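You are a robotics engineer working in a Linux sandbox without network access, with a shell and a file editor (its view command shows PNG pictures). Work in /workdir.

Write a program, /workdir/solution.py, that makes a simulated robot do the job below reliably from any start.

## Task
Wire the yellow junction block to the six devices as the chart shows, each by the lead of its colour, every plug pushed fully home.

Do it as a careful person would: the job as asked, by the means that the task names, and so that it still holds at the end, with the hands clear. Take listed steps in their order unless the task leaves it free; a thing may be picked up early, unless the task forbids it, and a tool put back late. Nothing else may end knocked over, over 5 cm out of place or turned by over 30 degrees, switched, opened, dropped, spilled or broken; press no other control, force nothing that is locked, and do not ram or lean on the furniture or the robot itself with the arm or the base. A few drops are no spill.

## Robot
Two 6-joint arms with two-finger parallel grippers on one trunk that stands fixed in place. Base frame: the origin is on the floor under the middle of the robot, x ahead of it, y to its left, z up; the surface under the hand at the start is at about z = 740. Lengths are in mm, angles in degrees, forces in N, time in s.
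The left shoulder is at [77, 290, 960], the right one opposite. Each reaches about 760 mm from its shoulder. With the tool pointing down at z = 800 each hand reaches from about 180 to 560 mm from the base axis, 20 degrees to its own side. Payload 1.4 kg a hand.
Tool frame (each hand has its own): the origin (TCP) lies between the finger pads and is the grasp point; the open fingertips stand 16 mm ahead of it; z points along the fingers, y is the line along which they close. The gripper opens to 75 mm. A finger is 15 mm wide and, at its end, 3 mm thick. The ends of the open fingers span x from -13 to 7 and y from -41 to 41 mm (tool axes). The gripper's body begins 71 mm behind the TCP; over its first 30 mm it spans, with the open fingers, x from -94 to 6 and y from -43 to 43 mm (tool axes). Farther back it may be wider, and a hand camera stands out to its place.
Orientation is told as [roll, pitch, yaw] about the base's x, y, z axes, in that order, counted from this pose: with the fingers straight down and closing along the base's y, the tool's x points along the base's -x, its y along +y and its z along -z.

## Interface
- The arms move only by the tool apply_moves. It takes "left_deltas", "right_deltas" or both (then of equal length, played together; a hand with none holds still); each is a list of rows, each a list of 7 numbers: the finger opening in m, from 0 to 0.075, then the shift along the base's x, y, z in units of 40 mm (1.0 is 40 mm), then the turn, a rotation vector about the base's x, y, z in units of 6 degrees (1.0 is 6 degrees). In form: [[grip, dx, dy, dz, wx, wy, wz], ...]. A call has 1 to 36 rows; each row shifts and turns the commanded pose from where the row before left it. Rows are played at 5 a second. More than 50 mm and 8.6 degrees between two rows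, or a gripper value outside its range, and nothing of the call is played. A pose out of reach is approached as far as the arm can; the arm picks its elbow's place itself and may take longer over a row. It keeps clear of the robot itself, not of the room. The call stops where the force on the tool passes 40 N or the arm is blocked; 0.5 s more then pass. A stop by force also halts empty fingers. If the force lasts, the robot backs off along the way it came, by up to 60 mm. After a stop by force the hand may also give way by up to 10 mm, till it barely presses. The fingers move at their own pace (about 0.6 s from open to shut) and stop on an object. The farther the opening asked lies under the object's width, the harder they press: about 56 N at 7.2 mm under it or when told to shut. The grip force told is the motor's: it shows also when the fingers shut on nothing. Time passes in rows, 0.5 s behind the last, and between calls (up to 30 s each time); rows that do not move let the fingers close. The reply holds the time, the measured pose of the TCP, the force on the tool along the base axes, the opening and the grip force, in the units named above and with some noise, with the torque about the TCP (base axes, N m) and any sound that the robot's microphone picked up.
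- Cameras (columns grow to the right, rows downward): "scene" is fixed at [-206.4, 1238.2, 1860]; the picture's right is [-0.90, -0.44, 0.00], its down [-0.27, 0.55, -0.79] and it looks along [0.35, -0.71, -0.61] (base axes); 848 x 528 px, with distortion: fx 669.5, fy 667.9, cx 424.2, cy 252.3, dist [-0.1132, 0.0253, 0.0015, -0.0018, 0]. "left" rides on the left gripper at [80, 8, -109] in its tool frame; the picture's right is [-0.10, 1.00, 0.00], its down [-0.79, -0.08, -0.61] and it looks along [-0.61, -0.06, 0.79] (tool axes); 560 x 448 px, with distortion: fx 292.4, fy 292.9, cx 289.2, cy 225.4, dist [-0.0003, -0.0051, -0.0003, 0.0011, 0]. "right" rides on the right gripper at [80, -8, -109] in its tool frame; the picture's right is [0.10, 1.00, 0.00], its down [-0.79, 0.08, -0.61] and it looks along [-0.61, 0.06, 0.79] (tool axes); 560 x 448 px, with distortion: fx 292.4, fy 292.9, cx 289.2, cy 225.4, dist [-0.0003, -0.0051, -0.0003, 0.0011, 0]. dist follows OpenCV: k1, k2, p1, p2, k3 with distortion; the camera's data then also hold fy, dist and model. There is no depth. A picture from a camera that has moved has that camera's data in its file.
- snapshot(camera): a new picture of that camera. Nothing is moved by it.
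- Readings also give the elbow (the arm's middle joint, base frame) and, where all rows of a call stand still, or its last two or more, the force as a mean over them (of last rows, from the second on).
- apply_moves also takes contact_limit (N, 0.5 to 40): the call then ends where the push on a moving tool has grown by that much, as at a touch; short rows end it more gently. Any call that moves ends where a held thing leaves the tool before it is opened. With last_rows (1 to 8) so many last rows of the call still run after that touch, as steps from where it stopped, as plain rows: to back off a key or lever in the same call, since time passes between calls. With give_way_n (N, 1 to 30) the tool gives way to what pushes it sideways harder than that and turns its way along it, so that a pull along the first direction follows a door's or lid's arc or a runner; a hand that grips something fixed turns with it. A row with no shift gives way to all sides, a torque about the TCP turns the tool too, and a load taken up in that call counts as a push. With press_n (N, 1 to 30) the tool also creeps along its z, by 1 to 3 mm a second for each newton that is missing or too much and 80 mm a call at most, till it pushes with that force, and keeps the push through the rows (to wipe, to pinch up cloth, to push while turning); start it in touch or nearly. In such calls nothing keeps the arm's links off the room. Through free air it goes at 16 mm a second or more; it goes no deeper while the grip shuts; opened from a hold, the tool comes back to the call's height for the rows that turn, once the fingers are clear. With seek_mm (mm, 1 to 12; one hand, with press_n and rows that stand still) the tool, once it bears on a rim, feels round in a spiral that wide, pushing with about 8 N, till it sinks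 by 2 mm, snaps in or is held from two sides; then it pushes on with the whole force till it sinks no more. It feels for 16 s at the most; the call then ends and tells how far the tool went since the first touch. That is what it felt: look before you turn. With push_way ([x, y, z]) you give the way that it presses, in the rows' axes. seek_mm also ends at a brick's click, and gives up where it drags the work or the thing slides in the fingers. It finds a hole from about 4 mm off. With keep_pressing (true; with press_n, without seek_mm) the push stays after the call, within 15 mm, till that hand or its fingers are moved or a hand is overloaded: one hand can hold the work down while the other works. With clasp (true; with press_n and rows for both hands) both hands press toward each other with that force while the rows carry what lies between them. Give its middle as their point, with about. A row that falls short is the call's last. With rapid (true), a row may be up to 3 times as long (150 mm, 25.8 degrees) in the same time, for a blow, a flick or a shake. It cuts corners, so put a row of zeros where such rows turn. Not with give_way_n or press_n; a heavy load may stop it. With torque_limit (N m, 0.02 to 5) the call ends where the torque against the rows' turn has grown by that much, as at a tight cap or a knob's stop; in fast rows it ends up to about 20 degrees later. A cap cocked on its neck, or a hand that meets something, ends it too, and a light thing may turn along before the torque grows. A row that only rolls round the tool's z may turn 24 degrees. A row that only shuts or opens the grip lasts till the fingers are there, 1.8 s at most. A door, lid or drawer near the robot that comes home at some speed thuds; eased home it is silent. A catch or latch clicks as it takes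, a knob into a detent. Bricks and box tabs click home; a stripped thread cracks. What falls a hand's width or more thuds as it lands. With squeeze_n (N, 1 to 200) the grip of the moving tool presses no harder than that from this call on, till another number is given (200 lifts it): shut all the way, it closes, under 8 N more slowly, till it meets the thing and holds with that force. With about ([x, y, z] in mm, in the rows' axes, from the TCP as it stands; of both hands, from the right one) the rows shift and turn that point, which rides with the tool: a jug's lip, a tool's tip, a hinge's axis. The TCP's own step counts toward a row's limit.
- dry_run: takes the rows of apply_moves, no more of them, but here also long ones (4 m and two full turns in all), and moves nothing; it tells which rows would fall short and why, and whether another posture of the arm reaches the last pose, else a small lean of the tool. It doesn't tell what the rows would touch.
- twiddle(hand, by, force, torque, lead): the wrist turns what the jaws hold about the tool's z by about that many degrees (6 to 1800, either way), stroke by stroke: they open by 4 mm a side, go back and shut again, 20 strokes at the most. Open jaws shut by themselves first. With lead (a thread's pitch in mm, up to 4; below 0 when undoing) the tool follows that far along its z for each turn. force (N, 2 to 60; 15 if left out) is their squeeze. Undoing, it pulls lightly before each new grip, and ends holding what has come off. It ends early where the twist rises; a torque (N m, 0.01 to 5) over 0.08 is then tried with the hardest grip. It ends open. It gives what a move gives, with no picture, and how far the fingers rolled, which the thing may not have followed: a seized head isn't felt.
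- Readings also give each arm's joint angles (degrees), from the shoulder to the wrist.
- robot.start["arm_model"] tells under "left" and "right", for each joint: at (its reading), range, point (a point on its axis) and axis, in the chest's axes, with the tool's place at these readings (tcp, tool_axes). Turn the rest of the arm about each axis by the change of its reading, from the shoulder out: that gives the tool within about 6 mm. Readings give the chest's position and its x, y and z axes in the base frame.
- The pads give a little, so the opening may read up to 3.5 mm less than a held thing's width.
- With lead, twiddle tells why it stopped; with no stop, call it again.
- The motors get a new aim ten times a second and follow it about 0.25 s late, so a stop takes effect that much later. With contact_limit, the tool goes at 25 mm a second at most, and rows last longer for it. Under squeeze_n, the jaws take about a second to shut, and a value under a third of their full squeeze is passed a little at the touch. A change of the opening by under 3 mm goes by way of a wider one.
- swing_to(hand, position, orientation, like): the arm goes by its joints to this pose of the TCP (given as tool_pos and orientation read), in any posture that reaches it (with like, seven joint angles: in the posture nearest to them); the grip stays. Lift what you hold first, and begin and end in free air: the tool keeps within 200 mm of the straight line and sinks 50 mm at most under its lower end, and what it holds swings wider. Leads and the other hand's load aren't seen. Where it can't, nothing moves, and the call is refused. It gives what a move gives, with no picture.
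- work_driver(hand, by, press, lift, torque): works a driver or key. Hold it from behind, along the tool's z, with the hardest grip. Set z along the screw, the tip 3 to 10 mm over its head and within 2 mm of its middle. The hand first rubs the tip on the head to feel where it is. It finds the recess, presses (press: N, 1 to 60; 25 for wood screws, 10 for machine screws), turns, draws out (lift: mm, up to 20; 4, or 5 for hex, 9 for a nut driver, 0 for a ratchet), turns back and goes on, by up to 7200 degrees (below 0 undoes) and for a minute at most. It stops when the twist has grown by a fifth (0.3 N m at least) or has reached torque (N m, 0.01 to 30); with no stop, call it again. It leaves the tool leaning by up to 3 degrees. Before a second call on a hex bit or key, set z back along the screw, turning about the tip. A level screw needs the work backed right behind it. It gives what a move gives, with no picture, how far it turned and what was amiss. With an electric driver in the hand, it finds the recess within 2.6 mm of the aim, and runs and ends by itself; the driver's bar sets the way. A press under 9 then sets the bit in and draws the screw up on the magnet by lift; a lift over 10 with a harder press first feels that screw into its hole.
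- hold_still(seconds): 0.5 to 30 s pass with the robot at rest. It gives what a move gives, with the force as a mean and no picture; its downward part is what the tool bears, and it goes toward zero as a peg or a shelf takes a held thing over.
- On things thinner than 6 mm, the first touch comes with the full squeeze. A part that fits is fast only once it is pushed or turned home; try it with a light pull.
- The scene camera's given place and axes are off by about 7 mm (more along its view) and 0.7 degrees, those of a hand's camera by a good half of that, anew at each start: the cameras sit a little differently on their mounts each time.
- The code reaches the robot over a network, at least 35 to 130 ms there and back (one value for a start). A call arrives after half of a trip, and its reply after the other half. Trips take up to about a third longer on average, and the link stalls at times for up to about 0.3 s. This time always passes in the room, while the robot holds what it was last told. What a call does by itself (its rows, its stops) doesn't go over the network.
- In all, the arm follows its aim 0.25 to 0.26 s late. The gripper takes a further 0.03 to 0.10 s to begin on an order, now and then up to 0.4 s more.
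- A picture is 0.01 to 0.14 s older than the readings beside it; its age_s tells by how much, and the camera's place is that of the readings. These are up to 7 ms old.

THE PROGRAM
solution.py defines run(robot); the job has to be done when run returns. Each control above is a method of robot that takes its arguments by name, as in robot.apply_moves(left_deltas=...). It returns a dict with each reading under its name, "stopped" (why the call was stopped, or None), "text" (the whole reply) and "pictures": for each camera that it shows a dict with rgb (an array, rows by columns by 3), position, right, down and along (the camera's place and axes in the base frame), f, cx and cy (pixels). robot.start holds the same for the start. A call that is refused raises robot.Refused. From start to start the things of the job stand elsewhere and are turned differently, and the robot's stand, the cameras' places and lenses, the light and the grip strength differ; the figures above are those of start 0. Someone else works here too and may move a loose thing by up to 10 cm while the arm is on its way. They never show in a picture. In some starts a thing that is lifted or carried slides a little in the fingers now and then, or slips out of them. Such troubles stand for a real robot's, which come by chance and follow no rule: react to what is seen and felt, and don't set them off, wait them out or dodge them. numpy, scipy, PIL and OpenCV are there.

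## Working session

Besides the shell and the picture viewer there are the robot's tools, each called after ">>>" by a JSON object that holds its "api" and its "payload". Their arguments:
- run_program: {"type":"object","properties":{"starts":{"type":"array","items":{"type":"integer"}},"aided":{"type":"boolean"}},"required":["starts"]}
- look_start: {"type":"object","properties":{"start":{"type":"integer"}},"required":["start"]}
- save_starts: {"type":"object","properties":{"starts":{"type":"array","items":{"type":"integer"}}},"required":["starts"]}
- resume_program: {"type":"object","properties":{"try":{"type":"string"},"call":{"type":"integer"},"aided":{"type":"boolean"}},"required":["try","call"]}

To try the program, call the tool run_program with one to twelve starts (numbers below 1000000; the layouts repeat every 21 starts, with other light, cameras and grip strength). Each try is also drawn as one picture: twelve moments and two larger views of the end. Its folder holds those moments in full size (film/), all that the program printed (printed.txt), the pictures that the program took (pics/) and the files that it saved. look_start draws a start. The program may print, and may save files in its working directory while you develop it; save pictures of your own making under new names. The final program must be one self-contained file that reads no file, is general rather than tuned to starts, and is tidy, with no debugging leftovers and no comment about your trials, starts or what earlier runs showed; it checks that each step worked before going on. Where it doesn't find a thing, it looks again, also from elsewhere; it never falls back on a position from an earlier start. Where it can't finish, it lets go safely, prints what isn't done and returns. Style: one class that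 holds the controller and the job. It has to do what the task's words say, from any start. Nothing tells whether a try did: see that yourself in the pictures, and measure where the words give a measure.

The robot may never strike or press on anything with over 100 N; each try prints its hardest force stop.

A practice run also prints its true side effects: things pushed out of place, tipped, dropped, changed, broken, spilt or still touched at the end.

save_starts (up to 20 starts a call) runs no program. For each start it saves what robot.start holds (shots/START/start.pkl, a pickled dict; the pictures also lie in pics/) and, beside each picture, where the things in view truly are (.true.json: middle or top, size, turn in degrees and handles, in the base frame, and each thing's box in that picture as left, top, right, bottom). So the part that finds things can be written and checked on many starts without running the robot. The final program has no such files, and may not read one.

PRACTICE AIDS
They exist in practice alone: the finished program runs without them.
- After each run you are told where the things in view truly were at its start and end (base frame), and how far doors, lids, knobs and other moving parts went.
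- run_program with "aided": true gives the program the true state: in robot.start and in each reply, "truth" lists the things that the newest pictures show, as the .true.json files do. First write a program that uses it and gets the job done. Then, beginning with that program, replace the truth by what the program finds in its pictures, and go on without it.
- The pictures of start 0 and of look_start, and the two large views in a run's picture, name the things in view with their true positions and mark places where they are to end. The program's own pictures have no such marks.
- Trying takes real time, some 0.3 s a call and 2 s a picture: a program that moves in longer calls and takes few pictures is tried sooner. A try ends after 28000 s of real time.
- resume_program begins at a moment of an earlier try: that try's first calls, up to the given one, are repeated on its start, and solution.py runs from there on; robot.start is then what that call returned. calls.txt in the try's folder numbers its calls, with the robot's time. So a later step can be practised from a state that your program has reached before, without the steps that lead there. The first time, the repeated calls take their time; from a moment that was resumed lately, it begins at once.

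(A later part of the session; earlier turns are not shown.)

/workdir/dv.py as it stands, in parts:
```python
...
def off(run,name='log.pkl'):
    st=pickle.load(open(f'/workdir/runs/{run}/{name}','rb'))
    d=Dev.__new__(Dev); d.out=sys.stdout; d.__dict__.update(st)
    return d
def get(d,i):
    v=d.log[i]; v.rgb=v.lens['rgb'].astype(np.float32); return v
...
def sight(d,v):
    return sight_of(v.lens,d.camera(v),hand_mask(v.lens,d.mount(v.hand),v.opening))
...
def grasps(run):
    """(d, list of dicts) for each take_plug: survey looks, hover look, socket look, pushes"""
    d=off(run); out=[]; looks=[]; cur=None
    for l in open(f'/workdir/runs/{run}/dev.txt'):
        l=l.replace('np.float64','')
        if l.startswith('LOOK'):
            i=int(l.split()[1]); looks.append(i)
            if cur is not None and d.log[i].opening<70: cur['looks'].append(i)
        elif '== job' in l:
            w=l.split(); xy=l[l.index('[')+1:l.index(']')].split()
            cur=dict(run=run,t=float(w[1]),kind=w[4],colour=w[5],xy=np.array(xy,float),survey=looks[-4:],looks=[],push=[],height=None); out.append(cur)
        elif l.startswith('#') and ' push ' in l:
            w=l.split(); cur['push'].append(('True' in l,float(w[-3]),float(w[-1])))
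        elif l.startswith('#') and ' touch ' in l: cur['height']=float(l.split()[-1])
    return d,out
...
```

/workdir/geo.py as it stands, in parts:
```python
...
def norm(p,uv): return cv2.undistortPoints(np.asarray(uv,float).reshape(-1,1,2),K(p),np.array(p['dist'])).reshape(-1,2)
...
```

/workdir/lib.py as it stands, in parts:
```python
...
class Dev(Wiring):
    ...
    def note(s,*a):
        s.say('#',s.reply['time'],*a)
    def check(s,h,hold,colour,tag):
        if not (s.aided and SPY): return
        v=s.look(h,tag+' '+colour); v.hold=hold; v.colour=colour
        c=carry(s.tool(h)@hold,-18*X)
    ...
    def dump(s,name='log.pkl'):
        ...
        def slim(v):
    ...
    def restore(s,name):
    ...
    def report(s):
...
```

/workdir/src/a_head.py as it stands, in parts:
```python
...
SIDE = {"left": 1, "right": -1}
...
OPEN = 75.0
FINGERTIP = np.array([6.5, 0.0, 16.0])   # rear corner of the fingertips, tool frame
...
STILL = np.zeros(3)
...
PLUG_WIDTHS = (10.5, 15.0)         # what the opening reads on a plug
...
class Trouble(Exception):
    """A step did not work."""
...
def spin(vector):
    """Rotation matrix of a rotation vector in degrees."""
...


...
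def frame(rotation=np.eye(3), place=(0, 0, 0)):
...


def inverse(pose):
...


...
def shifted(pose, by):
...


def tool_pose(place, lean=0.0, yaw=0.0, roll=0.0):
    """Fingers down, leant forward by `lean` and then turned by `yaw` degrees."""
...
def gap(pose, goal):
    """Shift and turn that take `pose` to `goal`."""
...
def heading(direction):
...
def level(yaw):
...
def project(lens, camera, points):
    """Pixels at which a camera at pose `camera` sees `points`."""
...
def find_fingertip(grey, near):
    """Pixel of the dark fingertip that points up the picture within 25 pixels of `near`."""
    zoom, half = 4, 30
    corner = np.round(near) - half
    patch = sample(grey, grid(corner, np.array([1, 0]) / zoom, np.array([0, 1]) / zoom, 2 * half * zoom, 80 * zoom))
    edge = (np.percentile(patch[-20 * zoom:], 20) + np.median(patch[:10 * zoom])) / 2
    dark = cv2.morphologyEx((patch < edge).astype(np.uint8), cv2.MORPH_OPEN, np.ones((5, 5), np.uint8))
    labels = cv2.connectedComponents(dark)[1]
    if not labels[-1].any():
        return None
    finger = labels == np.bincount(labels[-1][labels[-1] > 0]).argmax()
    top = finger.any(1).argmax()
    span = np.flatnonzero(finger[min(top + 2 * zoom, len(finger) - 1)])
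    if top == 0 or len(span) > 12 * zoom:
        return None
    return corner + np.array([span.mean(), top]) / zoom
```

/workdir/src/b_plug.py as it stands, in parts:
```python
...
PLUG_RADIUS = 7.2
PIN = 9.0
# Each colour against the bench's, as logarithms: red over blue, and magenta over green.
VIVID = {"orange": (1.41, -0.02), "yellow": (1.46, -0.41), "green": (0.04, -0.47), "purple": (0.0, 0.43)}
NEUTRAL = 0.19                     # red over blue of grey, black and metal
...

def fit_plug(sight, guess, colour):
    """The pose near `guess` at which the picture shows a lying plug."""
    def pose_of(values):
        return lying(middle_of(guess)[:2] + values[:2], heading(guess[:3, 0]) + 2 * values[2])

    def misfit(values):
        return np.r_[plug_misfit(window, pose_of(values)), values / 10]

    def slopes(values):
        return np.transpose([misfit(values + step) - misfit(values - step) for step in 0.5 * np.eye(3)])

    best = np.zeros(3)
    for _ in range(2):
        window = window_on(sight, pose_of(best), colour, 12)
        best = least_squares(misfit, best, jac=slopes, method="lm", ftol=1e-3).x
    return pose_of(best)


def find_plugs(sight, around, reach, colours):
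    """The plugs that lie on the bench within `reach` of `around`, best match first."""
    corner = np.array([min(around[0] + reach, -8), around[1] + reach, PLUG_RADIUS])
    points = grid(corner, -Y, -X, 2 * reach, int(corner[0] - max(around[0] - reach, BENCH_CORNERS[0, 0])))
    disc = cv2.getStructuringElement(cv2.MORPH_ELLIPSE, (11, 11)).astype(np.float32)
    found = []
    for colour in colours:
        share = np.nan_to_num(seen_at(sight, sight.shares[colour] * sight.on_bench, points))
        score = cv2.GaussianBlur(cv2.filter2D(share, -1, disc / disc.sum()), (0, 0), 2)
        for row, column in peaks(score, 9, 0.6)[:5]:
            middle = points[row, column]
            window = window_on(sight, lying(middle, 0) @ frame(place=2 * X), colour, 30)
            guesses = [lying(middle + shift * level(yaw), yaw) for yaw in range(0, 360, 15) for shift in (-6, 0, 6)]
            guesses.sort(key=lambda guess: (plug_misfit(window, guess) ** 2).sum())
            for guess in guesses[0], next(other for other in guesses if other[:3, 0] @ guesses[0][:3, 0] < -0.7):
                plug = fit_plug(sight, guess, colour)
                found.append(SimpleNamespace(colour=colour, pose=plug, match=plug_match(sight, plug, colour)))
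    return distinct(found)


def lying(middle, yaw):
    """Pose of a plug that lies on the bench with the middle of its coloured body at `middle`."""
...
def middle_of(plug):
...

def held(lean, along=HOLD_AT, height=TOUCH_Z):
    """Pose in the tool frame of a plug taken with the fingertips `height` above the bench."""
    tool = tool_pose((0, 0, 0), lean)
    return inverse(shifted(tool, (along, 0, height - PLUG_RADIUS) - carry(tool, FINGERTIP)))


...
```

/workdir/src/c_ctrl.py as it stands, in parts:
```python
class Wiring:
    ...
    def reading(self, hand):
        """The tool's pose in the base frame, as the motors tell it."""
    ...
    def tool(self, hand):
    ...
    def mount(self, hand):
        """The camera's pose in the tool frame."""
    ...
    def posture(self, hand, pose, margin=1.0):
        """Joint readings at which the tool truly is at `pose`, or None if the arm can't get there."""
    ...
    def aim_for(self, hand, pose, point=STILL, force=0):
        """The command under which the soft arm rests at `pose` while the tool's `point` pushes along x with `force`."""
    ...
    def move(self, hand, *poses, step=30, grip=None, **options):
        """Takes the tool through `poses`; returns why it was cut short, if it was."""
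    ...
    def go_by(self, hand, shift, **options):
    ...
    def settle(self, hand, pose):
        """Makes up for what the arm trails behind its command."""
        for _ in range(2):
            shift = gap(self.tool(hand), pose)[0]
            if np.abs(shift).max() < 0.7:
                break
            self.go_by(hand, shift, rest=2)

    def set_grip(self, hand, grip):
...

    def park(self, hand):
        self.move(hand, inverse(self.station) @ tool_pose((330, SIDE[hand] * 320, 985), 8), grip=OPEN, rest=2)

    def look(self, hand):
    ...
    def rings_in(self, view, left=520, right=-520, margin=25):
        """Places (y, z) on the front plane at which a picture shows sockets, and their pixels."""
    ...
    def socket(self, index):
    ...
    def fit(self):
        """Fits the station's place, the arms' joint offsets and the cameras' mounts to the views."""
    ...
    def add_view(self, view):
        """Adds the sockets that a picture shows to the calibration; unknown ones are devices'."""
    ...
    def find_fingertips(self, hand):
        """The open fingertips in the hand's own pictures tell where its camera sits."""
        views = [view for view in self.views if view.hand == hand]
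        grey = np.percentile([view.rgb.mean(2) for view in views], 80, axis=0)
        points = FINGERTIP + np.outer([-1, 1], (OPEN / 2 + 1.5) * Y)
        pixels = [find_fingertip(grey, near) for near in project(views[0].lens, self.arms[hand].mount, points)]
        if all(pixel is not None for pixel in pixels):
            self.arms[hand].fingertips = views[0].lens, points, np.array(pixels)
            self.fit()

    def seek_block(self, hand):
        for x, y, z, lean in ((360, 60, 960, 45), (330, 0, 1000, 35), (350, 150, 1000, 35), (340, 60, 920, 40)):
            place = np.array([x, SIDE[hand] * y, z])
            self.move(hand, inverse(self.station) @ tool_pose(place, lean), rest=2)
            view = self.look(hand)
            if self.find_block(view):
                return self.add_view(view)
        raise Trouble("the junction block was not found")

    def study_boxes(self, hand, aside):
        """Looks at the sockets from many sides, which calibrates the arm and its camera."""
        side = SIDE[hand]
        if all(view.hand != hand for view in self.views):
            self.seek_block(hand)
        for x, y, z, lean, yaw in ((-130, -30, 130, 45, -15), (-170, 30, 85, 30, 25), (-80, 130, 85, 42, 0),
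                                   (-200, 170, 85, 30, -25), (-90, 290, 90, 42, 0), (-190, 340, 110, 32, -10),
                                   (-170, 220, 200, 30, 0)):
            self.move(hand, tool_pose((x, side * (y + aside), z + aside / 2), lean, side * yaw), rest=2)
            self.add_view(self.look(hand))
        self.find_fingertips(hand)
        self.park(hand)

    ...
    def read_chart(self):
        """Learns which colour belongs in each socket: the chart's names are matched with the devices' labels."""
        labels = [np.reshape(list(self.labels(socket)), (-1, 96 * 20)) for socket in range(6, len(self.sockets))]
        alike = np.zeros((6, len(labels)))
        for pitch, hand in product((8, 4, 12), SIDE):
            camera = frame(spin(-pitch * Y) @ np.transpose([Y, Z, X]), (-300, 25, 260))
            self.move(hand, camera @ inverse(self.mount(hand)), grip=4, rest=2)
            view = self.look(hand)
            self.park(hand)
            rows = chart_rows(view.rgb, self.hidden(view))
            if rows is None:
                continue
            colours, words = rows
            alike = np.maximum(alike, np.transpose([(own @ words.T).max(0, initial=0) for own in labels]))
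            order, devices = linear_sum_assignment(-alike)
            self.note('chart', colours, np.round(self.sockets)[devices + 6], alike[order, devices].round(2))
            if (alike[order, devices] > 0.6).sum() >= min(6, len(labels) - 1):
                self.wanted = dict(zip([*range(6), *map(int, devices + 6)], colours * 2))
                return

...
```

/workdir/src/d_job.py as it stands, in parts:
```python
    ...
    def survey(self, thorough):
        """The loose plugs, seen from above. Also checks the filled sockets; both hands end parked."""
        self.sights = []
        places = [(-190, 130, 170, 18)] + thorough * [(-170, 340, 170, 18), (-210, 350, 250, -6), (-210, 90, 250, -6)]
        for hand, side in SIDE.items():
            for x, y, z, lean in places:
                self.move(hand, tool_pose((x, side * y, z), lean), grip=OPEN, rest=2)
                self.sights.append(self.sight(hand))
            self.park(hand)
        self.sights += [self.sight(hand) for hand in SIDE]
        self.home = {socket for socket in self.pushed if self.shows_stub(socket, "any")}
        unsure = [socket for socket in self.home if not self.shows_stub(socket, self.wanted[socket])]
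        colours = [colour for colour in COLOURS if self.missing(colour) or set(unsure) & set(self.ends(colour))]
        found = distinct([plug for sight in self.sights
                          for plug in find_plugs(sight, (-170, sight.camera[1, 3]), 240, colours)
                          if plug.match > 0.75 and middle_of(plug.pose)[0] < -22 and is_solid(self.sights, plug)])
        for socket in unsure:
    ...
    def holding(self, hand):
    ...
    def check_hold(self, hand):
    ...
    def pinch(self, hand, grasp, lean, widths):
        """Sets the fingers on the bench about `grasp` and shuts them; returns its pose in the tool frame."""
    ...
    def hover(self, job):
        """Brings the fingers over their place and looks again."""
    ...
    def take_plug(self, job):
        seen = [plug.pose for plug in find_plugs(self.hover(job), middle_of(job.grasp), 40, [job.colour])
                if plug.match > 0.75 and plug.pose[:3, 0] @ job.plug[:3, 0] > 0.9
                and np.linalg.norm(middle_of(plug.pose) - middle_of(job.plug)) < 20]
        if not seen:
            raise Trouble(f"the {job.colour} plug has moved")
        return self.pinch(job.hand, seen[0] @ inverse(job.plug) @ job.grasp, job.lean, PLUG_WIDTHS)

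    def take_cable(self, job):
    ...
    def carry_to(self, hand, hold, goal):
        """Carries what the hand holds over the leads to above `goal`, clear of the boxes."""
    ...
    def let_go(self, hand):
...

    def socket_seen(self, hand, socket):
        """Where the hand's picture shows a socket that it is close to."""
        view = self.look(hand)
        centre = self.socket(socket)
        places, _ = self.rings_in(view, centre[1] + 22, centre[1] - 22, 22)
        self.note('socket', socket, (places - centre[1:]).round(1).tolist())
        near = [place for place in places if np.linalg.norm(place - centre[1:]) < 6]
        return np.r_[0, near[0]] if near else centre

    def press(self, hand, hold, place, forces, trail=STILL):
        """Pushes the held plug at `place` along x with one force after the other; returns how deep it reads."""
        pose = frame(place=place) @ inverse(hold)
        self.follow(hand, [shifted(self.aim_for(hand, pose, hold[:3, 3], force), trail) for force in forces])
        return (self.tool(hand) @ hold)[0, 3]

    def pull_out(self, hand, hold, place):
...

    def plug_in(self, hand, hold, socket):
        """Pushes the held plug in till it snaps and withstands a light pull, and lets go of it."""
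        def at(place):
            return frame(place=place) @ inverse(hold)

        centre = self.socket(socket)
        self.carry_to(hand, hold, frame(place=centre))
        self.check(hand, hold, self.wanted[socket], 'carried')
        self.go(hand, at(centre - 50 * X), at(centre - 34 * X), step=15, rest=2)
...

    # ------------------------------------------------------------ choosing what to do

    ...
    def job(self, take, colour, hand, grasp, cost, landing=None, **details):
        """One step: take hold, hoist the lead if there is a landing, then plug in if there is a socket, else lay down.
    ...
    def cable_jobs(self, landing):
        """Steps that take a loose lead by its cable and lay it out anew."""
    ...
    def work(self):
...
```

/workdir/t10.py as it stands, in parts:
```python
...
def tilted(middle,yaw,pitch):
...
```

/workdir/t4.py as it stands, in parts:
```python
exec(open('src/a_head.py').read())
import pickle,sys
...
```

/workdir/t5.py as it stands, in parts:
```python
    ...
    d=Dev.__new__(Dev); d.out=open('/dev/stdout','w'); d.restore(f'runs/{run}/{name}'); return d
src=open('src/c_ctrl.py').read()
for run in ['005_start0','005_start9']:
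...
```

View /workdir/tmp/a.png

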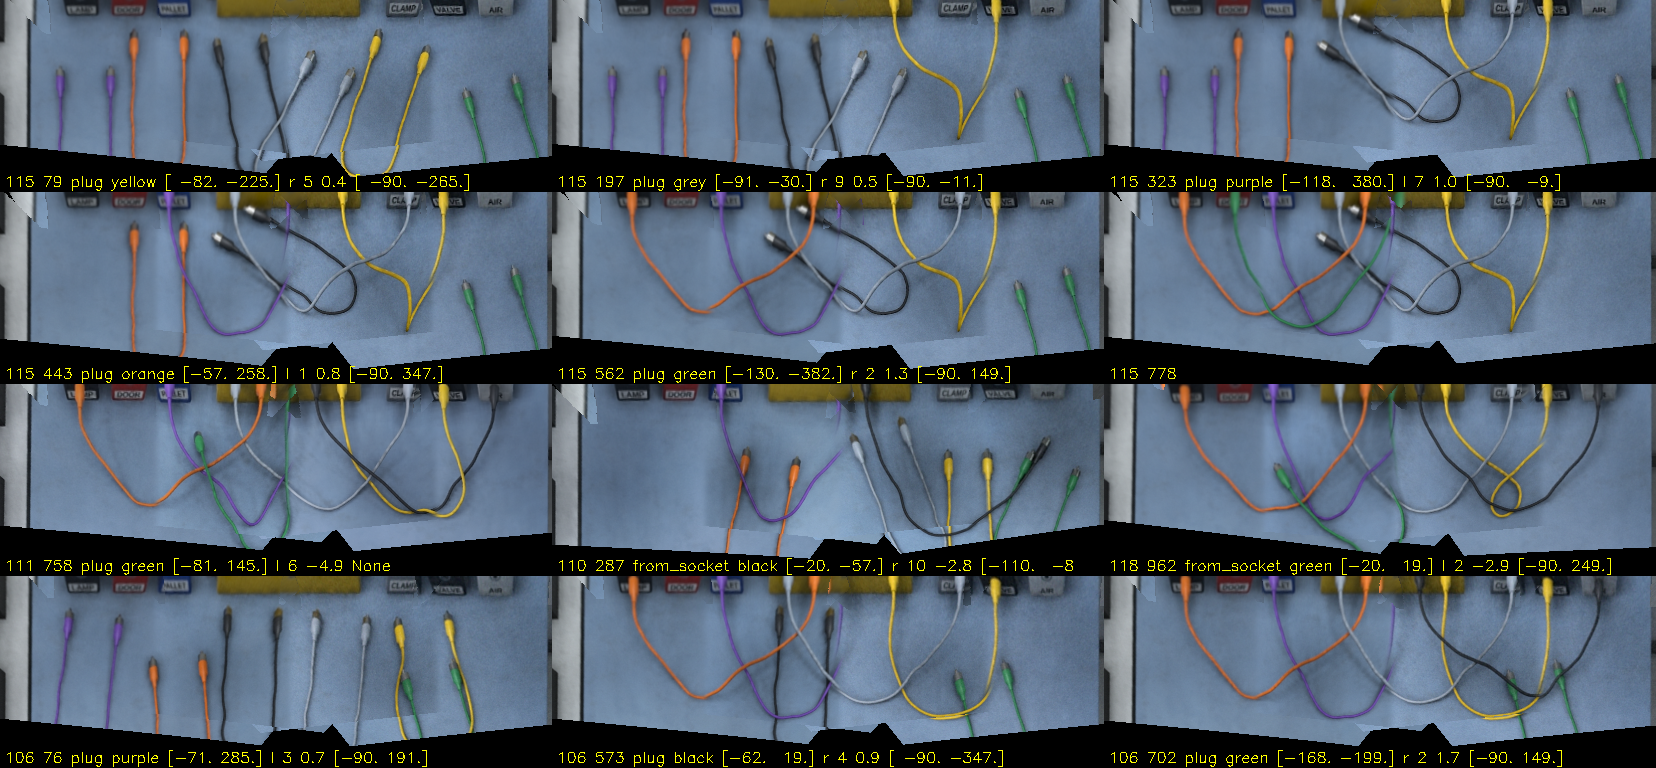

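```bash
cd /workdir && python3 - <<'E'
def sub(p,*pairs):
    s=open(p).read()
    for a,b in zip(pairs[::2],pairs[1::2]):
        assert s.count(a)==1,(p,a,s.count(a))
        s=s.replace(a,b)
    open(p,'w').write(s)
sub('src/a_head.py','    edge = (np.percentile(patch[-20 * zoom:], 20) + np.median(patch[:10 * zoom])) / 2\n','    edge = 0.55 * np.percentile(patch[-20 * zoom:], 10) + 0.45 * np.percentile(patch[:40 * zoom], 30)\n')
sub('src/b_plug.py',
'''def fit_plug(sight, guess, colour):
    """The pose near `guess` at which the picture shows a lying plug."""
    def pose_of(values):
        return lying(middle_of(guess)[:2] + values[:2], heading(guess[:3, 0]) + 2 * values[2])
''','''def fit_plug(sight, guess, colour, may_tilt):
    """The pose near `guess` at which the picture shows a lying plug."""
    def pose_of(values):
        plug = lying(middle_of(guess)[:2] + values[:2], heading(guess[:3, 0]) + 2 * values[2])
        return tilted(plug, 4 * values[3]) if may_tilt else plug
''',
'''for step in 0.5 * np.eye(3)])

    best = np.zeros(3)''','''for step in 0.5 * np.eye(len(values))])

    best = np.zeros(3 + may_tilt)''',
'def find_plugs(sight, around, reach, colours):','def find_plugs(sight, around, reach, colours, may_tilt=False):',
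'fit_plug(sight, guess, colour)\n','fit_plug(sight, guess, colour, may_tilt)\n',
'def held(lean','''def tilted(plug, angle):
    """A lying plug's pose with its tail propped up by `angle`, or its nose if that is below 0."""
    pivot = frame(place=-30 * (angle < 0) * X)
    return plug @ pivot @ frame(spin(angle * Y)) @ inverse(pivot)


def held(lean''')
sub('src/c_ctrl.py',
'''        for _ in range(2):
            shift = gap(self.tool(hand), pose)[0]
            if np.abs(shift).max() < 0.7:
                break
            self.go_by(hand, shift, rest=2)
''','''        for _ in range(3):
            shift = gap(self.tool(hand), pose)[0] * (0.4, 1, 1)
            if np.linalg.norm(shift) < 1.2:
                break
            self.go_by(hand, 0.7 * shift, rest=2)
''',
'''        grey = np.percentile([view.rgb.mean(2) for view in views], 80, axis=0)
        points = FINGERTIP + np.outer([-1, 1], (OPEN / 2 + 1.5) * Y)
        pixels = [find_fingertip(grey, near) for near in project(views[0].lens, self.arms[hand].mount, points)]
        if all(pixel is not None for pixel in pixels):
            self.arms[hand].fingertips = views[0].lens, points, np.array(pixels)
            self.fit()
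''','''        greys = np.percentile([view.rgb.mean(2) for view in views], (100, 90, 75), axis=0)
        points, pixels = FINGERTIP + np.outer([-1, 1], (OPEN / 2 + 1.5) * Y), []
        for near in project(views[0].lens, self.arms[hand].mount, points):
            found = [pixel for pixel in (find_fingertip(grey, near) for grey in greys) if pixel is not None]
            agreed = [one for one, other in combinations(found, 2) if np.linalg.norm(one - other) < 1.5]
            pixels += agreed[:1]
        if len(pixels) == 2:
            self.arms[hand].fingertips = views[0].lens, points, np.array(pixels)
            self.fit()
''',
'''            self.move(hand, tool_pose((x, side * (y + aside), z + aside / 2), lean, side * yaw), rest=2)
            self.add_view(self.look(hand))
''','''            if self.visit(hand, tool_pose((x, side * (y + aside), z + aside / 2), lean, side * yaw)):
                self.add_view(self.look(hand))
''',
'''            place = np.array([x, SIDE[hand] * y, z])
            self.move(hand, inverse(self.station) @ tool_pose(place, lean), rest=2)
''','''            self.visit(hand, inverse(self.station) @ tool_pose((x, SIDE[hand] * y, z), lean))
''',
'''            self.move(hand, camera @ inverse(self.mount(hand)), grip=4, rest=2)
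''','''            self.visit(hand, camera @ inverse(self.mount(hand)), grip=4)
''',
'''    def park(self, hand):
''','''    def visit(self, hand, pose, grip=OPEN):
        """Takes the empty hand to a pose to look from, if it reaches that."""
        if self.posture(hand, pose) is None:
            return False
        self.move(hand, pose, grip=grip, rest=2)
        return True

    def park(self, hand):
''')
sub('src/d_job.py',
'''        places = [(-190, 130, 170, 18)] + thorough * [(-170, 340, 170, 18), (-210, 350, 250, -6), (-210, 90, 250, -6)]
''','''        places = [(-190, 130, 170, 18)] + thorough * [(-210, 90, 230, -3), (-210, 350, 230, -3), (-170, 340, 170, 18)]
''',
'''                self.move(hand, tool_pose((x, side * y, z), lean), grip=OPEN, rest=2)
                self.sights.append(self.sight(hand))
''','''                if self.visit(hand, tool_pose((x, side * y, z), lean)):
                    self.sights.append(self.sight(hand))
''',
'''        seen = [plug.pose for plug in find_plugs(self.hover(job), middle_of(job.grasp), 40, [job.colour])
''','''        seen = [plug.pose for plug in find_plugs(self.hover(job), middle_of(job.grasp), 40, [job.colour], True)
''',
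'''        return self.pinch(job.hand, seen[0] @ inverse(job.plug) @ job.grasp, job.lean, PLUG_WIDTHS)
''','''        yaw = heading(seen[0][:3, 0])
        plug = lying(seen[0][:3, 3] - 20 * level(yaw), yaw)
        tilt = np.interp(np.degrees(np.arcsin(-seen[0][2, 0])), *TILT_SCALE)
        self.note('tilt', tilt.round(1))
        return tilted(self.pinch(job.hand, plug @ inverse(job.plug) @ job.grasp, job.lean, PLUG_WIDTHS), tilt)
''')
s=open('src/d_job.py').read()
a=s.index('    def socket_seen('); b=s.index('    def press(')
s=s[:a]+'''    def socket_seen(self, hand, hold, socket):
        """Brings the held plug before a socket; returns where the hand's camera sees that."""
        centre = self.socket(socket)
        before, aside = (frame(place=centre + off) @ inverse(hold) for off in (-34 * X, (-36, 18 * SIDE[hand], 18)))
        self.go(hand, shifted(before, -16 * X), step=15)
        for pose in (before, aside):
            self.go(hand, pose, step=15, rest=2)
            places, _ = self.rings_in(self.look(hand), centre[1] + 22, centre[1] - 22, 22)
            self.note('socket', socket, (places - centre[1:]).round(1).tolist())
            near = [place for place in places if np.linalg.norm(place - centre[1:]) < 6]
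            if near:
                centre = np.r_[0, near[0]]
                break
        if pose is aside:
            self.go(hand, before, step=15)
        return centre

'''+s[b:]
a=s.index('    def plug_in('); b=s.index('    # ------------------------------------------------------------ choosing')
s=s[:a]+'''    def push(self, hand, hold, place):
        """Pushes the held plug in at `place`, then pulls lightly. Tells whether it snapped, and whether it sticks."""
        near = frame(place=place - (PIN + 4) * X) @ inverse(hold)
        self.go(hand, near, step=8, rest=2)
        self.settle(hand, near)
        self.check_hold(hand)
        trail = gap(self.aim_for(hand, near), self.arms[hand].aim)[0]
        self.go_by(hand, (PIN + 4) * X, step=5)
        snapped = "snap" in self.heard
        deep = self.press(hand, hold, place, [2, 4, 6, 8, 10, 12, 14, 15, 15, 15], trail)
        snapped |= "snap" in self.heard
        depth = self.press(hand, hold, place, [11, 7, 3, 0, -2, -4, -4, -4], trail)
        self.note('push', place[1:].round(1), snapped, 'deep', deep.round(1), 'pulled', depth.round(1))
        if snapped and depth > -14 and "pop" not in self.heard:
            self.press(hand, hold, place, [-2, 0, 1, 1], trail)
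            return True, True
        self.pull_out(hand, hold, place)
        return False, depth > -14

    def plug_in(self, hand, hold, socket):
        """A pin that misses the hole is tried a little aside; one that wedges in it, tilted."""
        self.carry_to(hand, hold, frame(place=self.socket(socket)))
        self.check(hand, hold, self.wanted[socket], 'carried')
        centre = self.socket_seen(hand, hold, socket)
        shifts, tilts = [2.5 * Z, -2.5 * Z, 2.5 * Y, -2.5 * Y], [8, -7]
        shift, tilt = STILL, 0
        while True:
            home, wedged = self.push(hand, hold @ frame(spin(tilt * Y)), centre + shift)
            if home:
                break
            if wedged and tilts:
                tilt = tilts.pop(0)
            elif shifts and not wedged:
                shift, tilt = shifts.pop(0), 0
            else:
                raise Trouble(f"the {self.wanted[socket]} plug did not go in")
        self.pushed.add(socket)
        self.doubtful.discard(socket)
        self.let_go(hand)

'''+s[b:]
open('src/d_job.py','w').write(s)
sub('src/b_plug.py','PIN = 9.0\n','PIN = 9.0\nTILT_SCALE = (-4, 1, 6.5, 10, 20), (-8, 0, 0, 8, 20)   # the tilt that a plug\'s outline fits, and its true tilt\n')
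E
cat > exp.py <<'E'
RESUME=None
STRESS=True
class Run(Dev):
    def prepare(s):
        if s.robot.start['time']>1:
            s.restore(RESUME)
            for h in SIDE: s.arms[h].aim=s.reading(h)
        else:
            super().prepare(); s.report(); s.dump('cal.pkl')
        s.rng=np.random.default_rng(int(abs(sum(s.robot.start['left_tool_pos']))*10)); s.drops=3*STRESS
    def go(s,hand,*poses,**o):
        if s.__dict__.get('drops') and s.holding(hand) and o.get('step') in (48,12,20) and s.rng.random()<.17:
            s.drops-=1; s.note('TROUBLE drop',o.get('step')); s.set_grip(hand,20); s.move(hand,rest=5); s.check_hold(hand)
        return super().go(hand,*poses,**o)
    def socket_seen(s,hand,*a):
        if s.__dict__.get('drops') and s.rng.random()<.08:
            s.drops-=1; s.note('TROUBLE drop carried'); s.set_grip(hand,20); s.move(hand,rest=5); s.check_hold(hand)
        return super().socket_seen(hand,*a)
def run(robot):
    d=Run(robot)
    try: d.work()
    finally: d.dump()
E
sh build.sh; cat > t9.py <<'E'
from dv import *
import glob
for r in sorted(glob.glob('runs/016_*')):
    d=off(r[5:]); d.reply={'time':0}
    for v in d.views: v.rgb=v.lens['rgb'].astype(np.float32)
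    old={h:d.arms[h].fingertips[2] for h in SIDE}
    for h in SIDE: d.arms[h].fingertips=None
    for h in SIDE: d.find_fingertips(h)
    print(r[14:],[np.abs(d.arms[h].fingertips[2]-old[h]).max().round(1) for h in SIDE],[[d.posture(h,tool_pose((x,s*y,z),l)) is not None for x,y,z,l in ((-210,90,230,-3),(-210,350,230,-3))] for h,s in SIDE.items()],d.arms['left'].mount_error.round(1))
d,G=grasps('016_start111'); g=[g for g in G if g['t']>750][0]; S=sight(d,get(d,g['looks'][0]))
print([(p.match,np.degrees(np.arcsin(-p.pose[2,0])),middle_of(p.pose)) for p in find_plugs(S,g['xy'],40,['green'],True)],g['xy'])
d,U=off('016_start115'),None
d.sights=[sight(d,get(d,i)) for i in range(len(d.log)-5,len(d.log)-1)]; d.reply={'time':0}
J=sorted(d.cable_jobs(lru_cache(None)(d.landing)),key=lambda j:j.cost); print([(middle_of(j.grasp)[:2].round(),round(heading(j.grasp[:3,0])),j.hand[0],round(j.cost,1)) for j in J[:5]])
E
python3 t9.py | sed 's/np.float64//g;s/array//g'
```

```text
106 [(0.2), (0.2)] [[True, True], [True, True]] [ 2.5 -2.2  5.   0.3  0.  -0.2]
108 [(0.1), (0.2)] [[True, True], [True, True]] [-2.2 -1.9 -0.4  0.3 -0.   0.2]
110 [(0.2), (0.2)] [[True, True], [True, True]] [ 1.1  1.3 -2.9 -0.   0.3  0.1]
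111 [(0.1), (0.2)] [[True, True], [True, True]] [-3.8 -1.5 -0.6 -0.4  0.  -0.2]
113 [(0.2), (0.1)] [[True, True], [True, True]] [-0.9 -3.7  8.9 -0.2  0.1  0.3]
115 [(0.5), (0.0)] [[True, True], [True, True]] [-2.   2.7  0.4 -0.3  0.   0.1]
118 [(6.9), (0.5)] [[True, True], [True, True]] [-1.6 -4.8 -4.3  0.  -0.4  0.1]
119 [(0.2), (0.2)] [[True, True], [True, True]] [ 0.3  4.4 -4.   0.4  0.3 -0.1]
[(0.977728009223938, (16.756369891465383), ([-83.9849111 , 146.46521974,  12.9660545 ]))] [-81. 145.]
[(([-160., -105.]), -30, 'r', (4.6)), (([-160., -105.]), -30, 'l', (5.0)), (([-120., -105.]), 30, 'r', (6.1)), (([-120., -105.]), 30, 'l', (6.4)), (([-180.,  -69.]), -90, 'l', (6.6))]
```

```bash
cd /workdir && ls && cat build.sh && cat exp.py && wc -l src/*.py solution.py
```

```text
__pycache__
build.sh
devbase.py
dv.py
exp.py
geo.py
kinfit.py
lg.sh
lib.py
mont.py
pics
runs
sfm.py
sfmuse.py
sh.py
shots
solution.py
src
src_v1
src_v2
start0
t1.py
t10.py
t2.py
t3.py
t4.py
t5.py
t6.py
t7.py
t8.py
t9.py
tmp
vis.py
cd /workdir; cat src/a_*.py $(ls src/b_*.py 2>/dev/null) src/c_*.py $(ls src/d_*.py 2>/dev/null) src/dev.py > lib.py; cat lib.py exp.py > solution.py; python3 -m py_compile solution.py
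RESUME=None
STRESS=True
class Run(Dev):
    def prepare(s):
        if s.robot.start['time']>1:
            s.restore(RESUME)
            for h in SIDE: s.arms[h].aim=s.reading(h)
        else:
            super().prepare(); s.report(); s.dump('cal.pkl')
        s.rng=np.random.default_rng(int(abs(sum(s.robot.start['left_tool_pos']))*10)); s.drops=3*STRESS
    def go(s,hand,*poses,**o):
        if s.__dict__.get('drops') and s.holding(hand) and o.get('step') in (48,12,20) and s.rng.random()<.17:
            s.drops-=1; s.note('TROUBLE drop',o.get('step')); s.set_grip(hand,20); s.move(hand,rest=5); s.check_hold(hand)
        return super().go(hand,*poses,**o)
    def socket_seen(s,hand,*a):
        if s.__dict__.get('drops') and s.rng.random()<.08:
            s.drops-=1; s.note('TROUBLE drop carried'); s.set_grip(hand,20); s.move(hand,rest=5); s.check_hold(hand)
        return super().socket_seen(hand,*a)
def run(robot):
    d=Run(robot)
    try: d.work()
    finally: d.dump()
   242 src/a_head.py
   261 src/b_plug.py
    63 src/b_zchart.py
   330 src/c_ctrl.py
   499 src/d_job.py
    63 src/dev.py
  1480 solution.py
  2938 total
```

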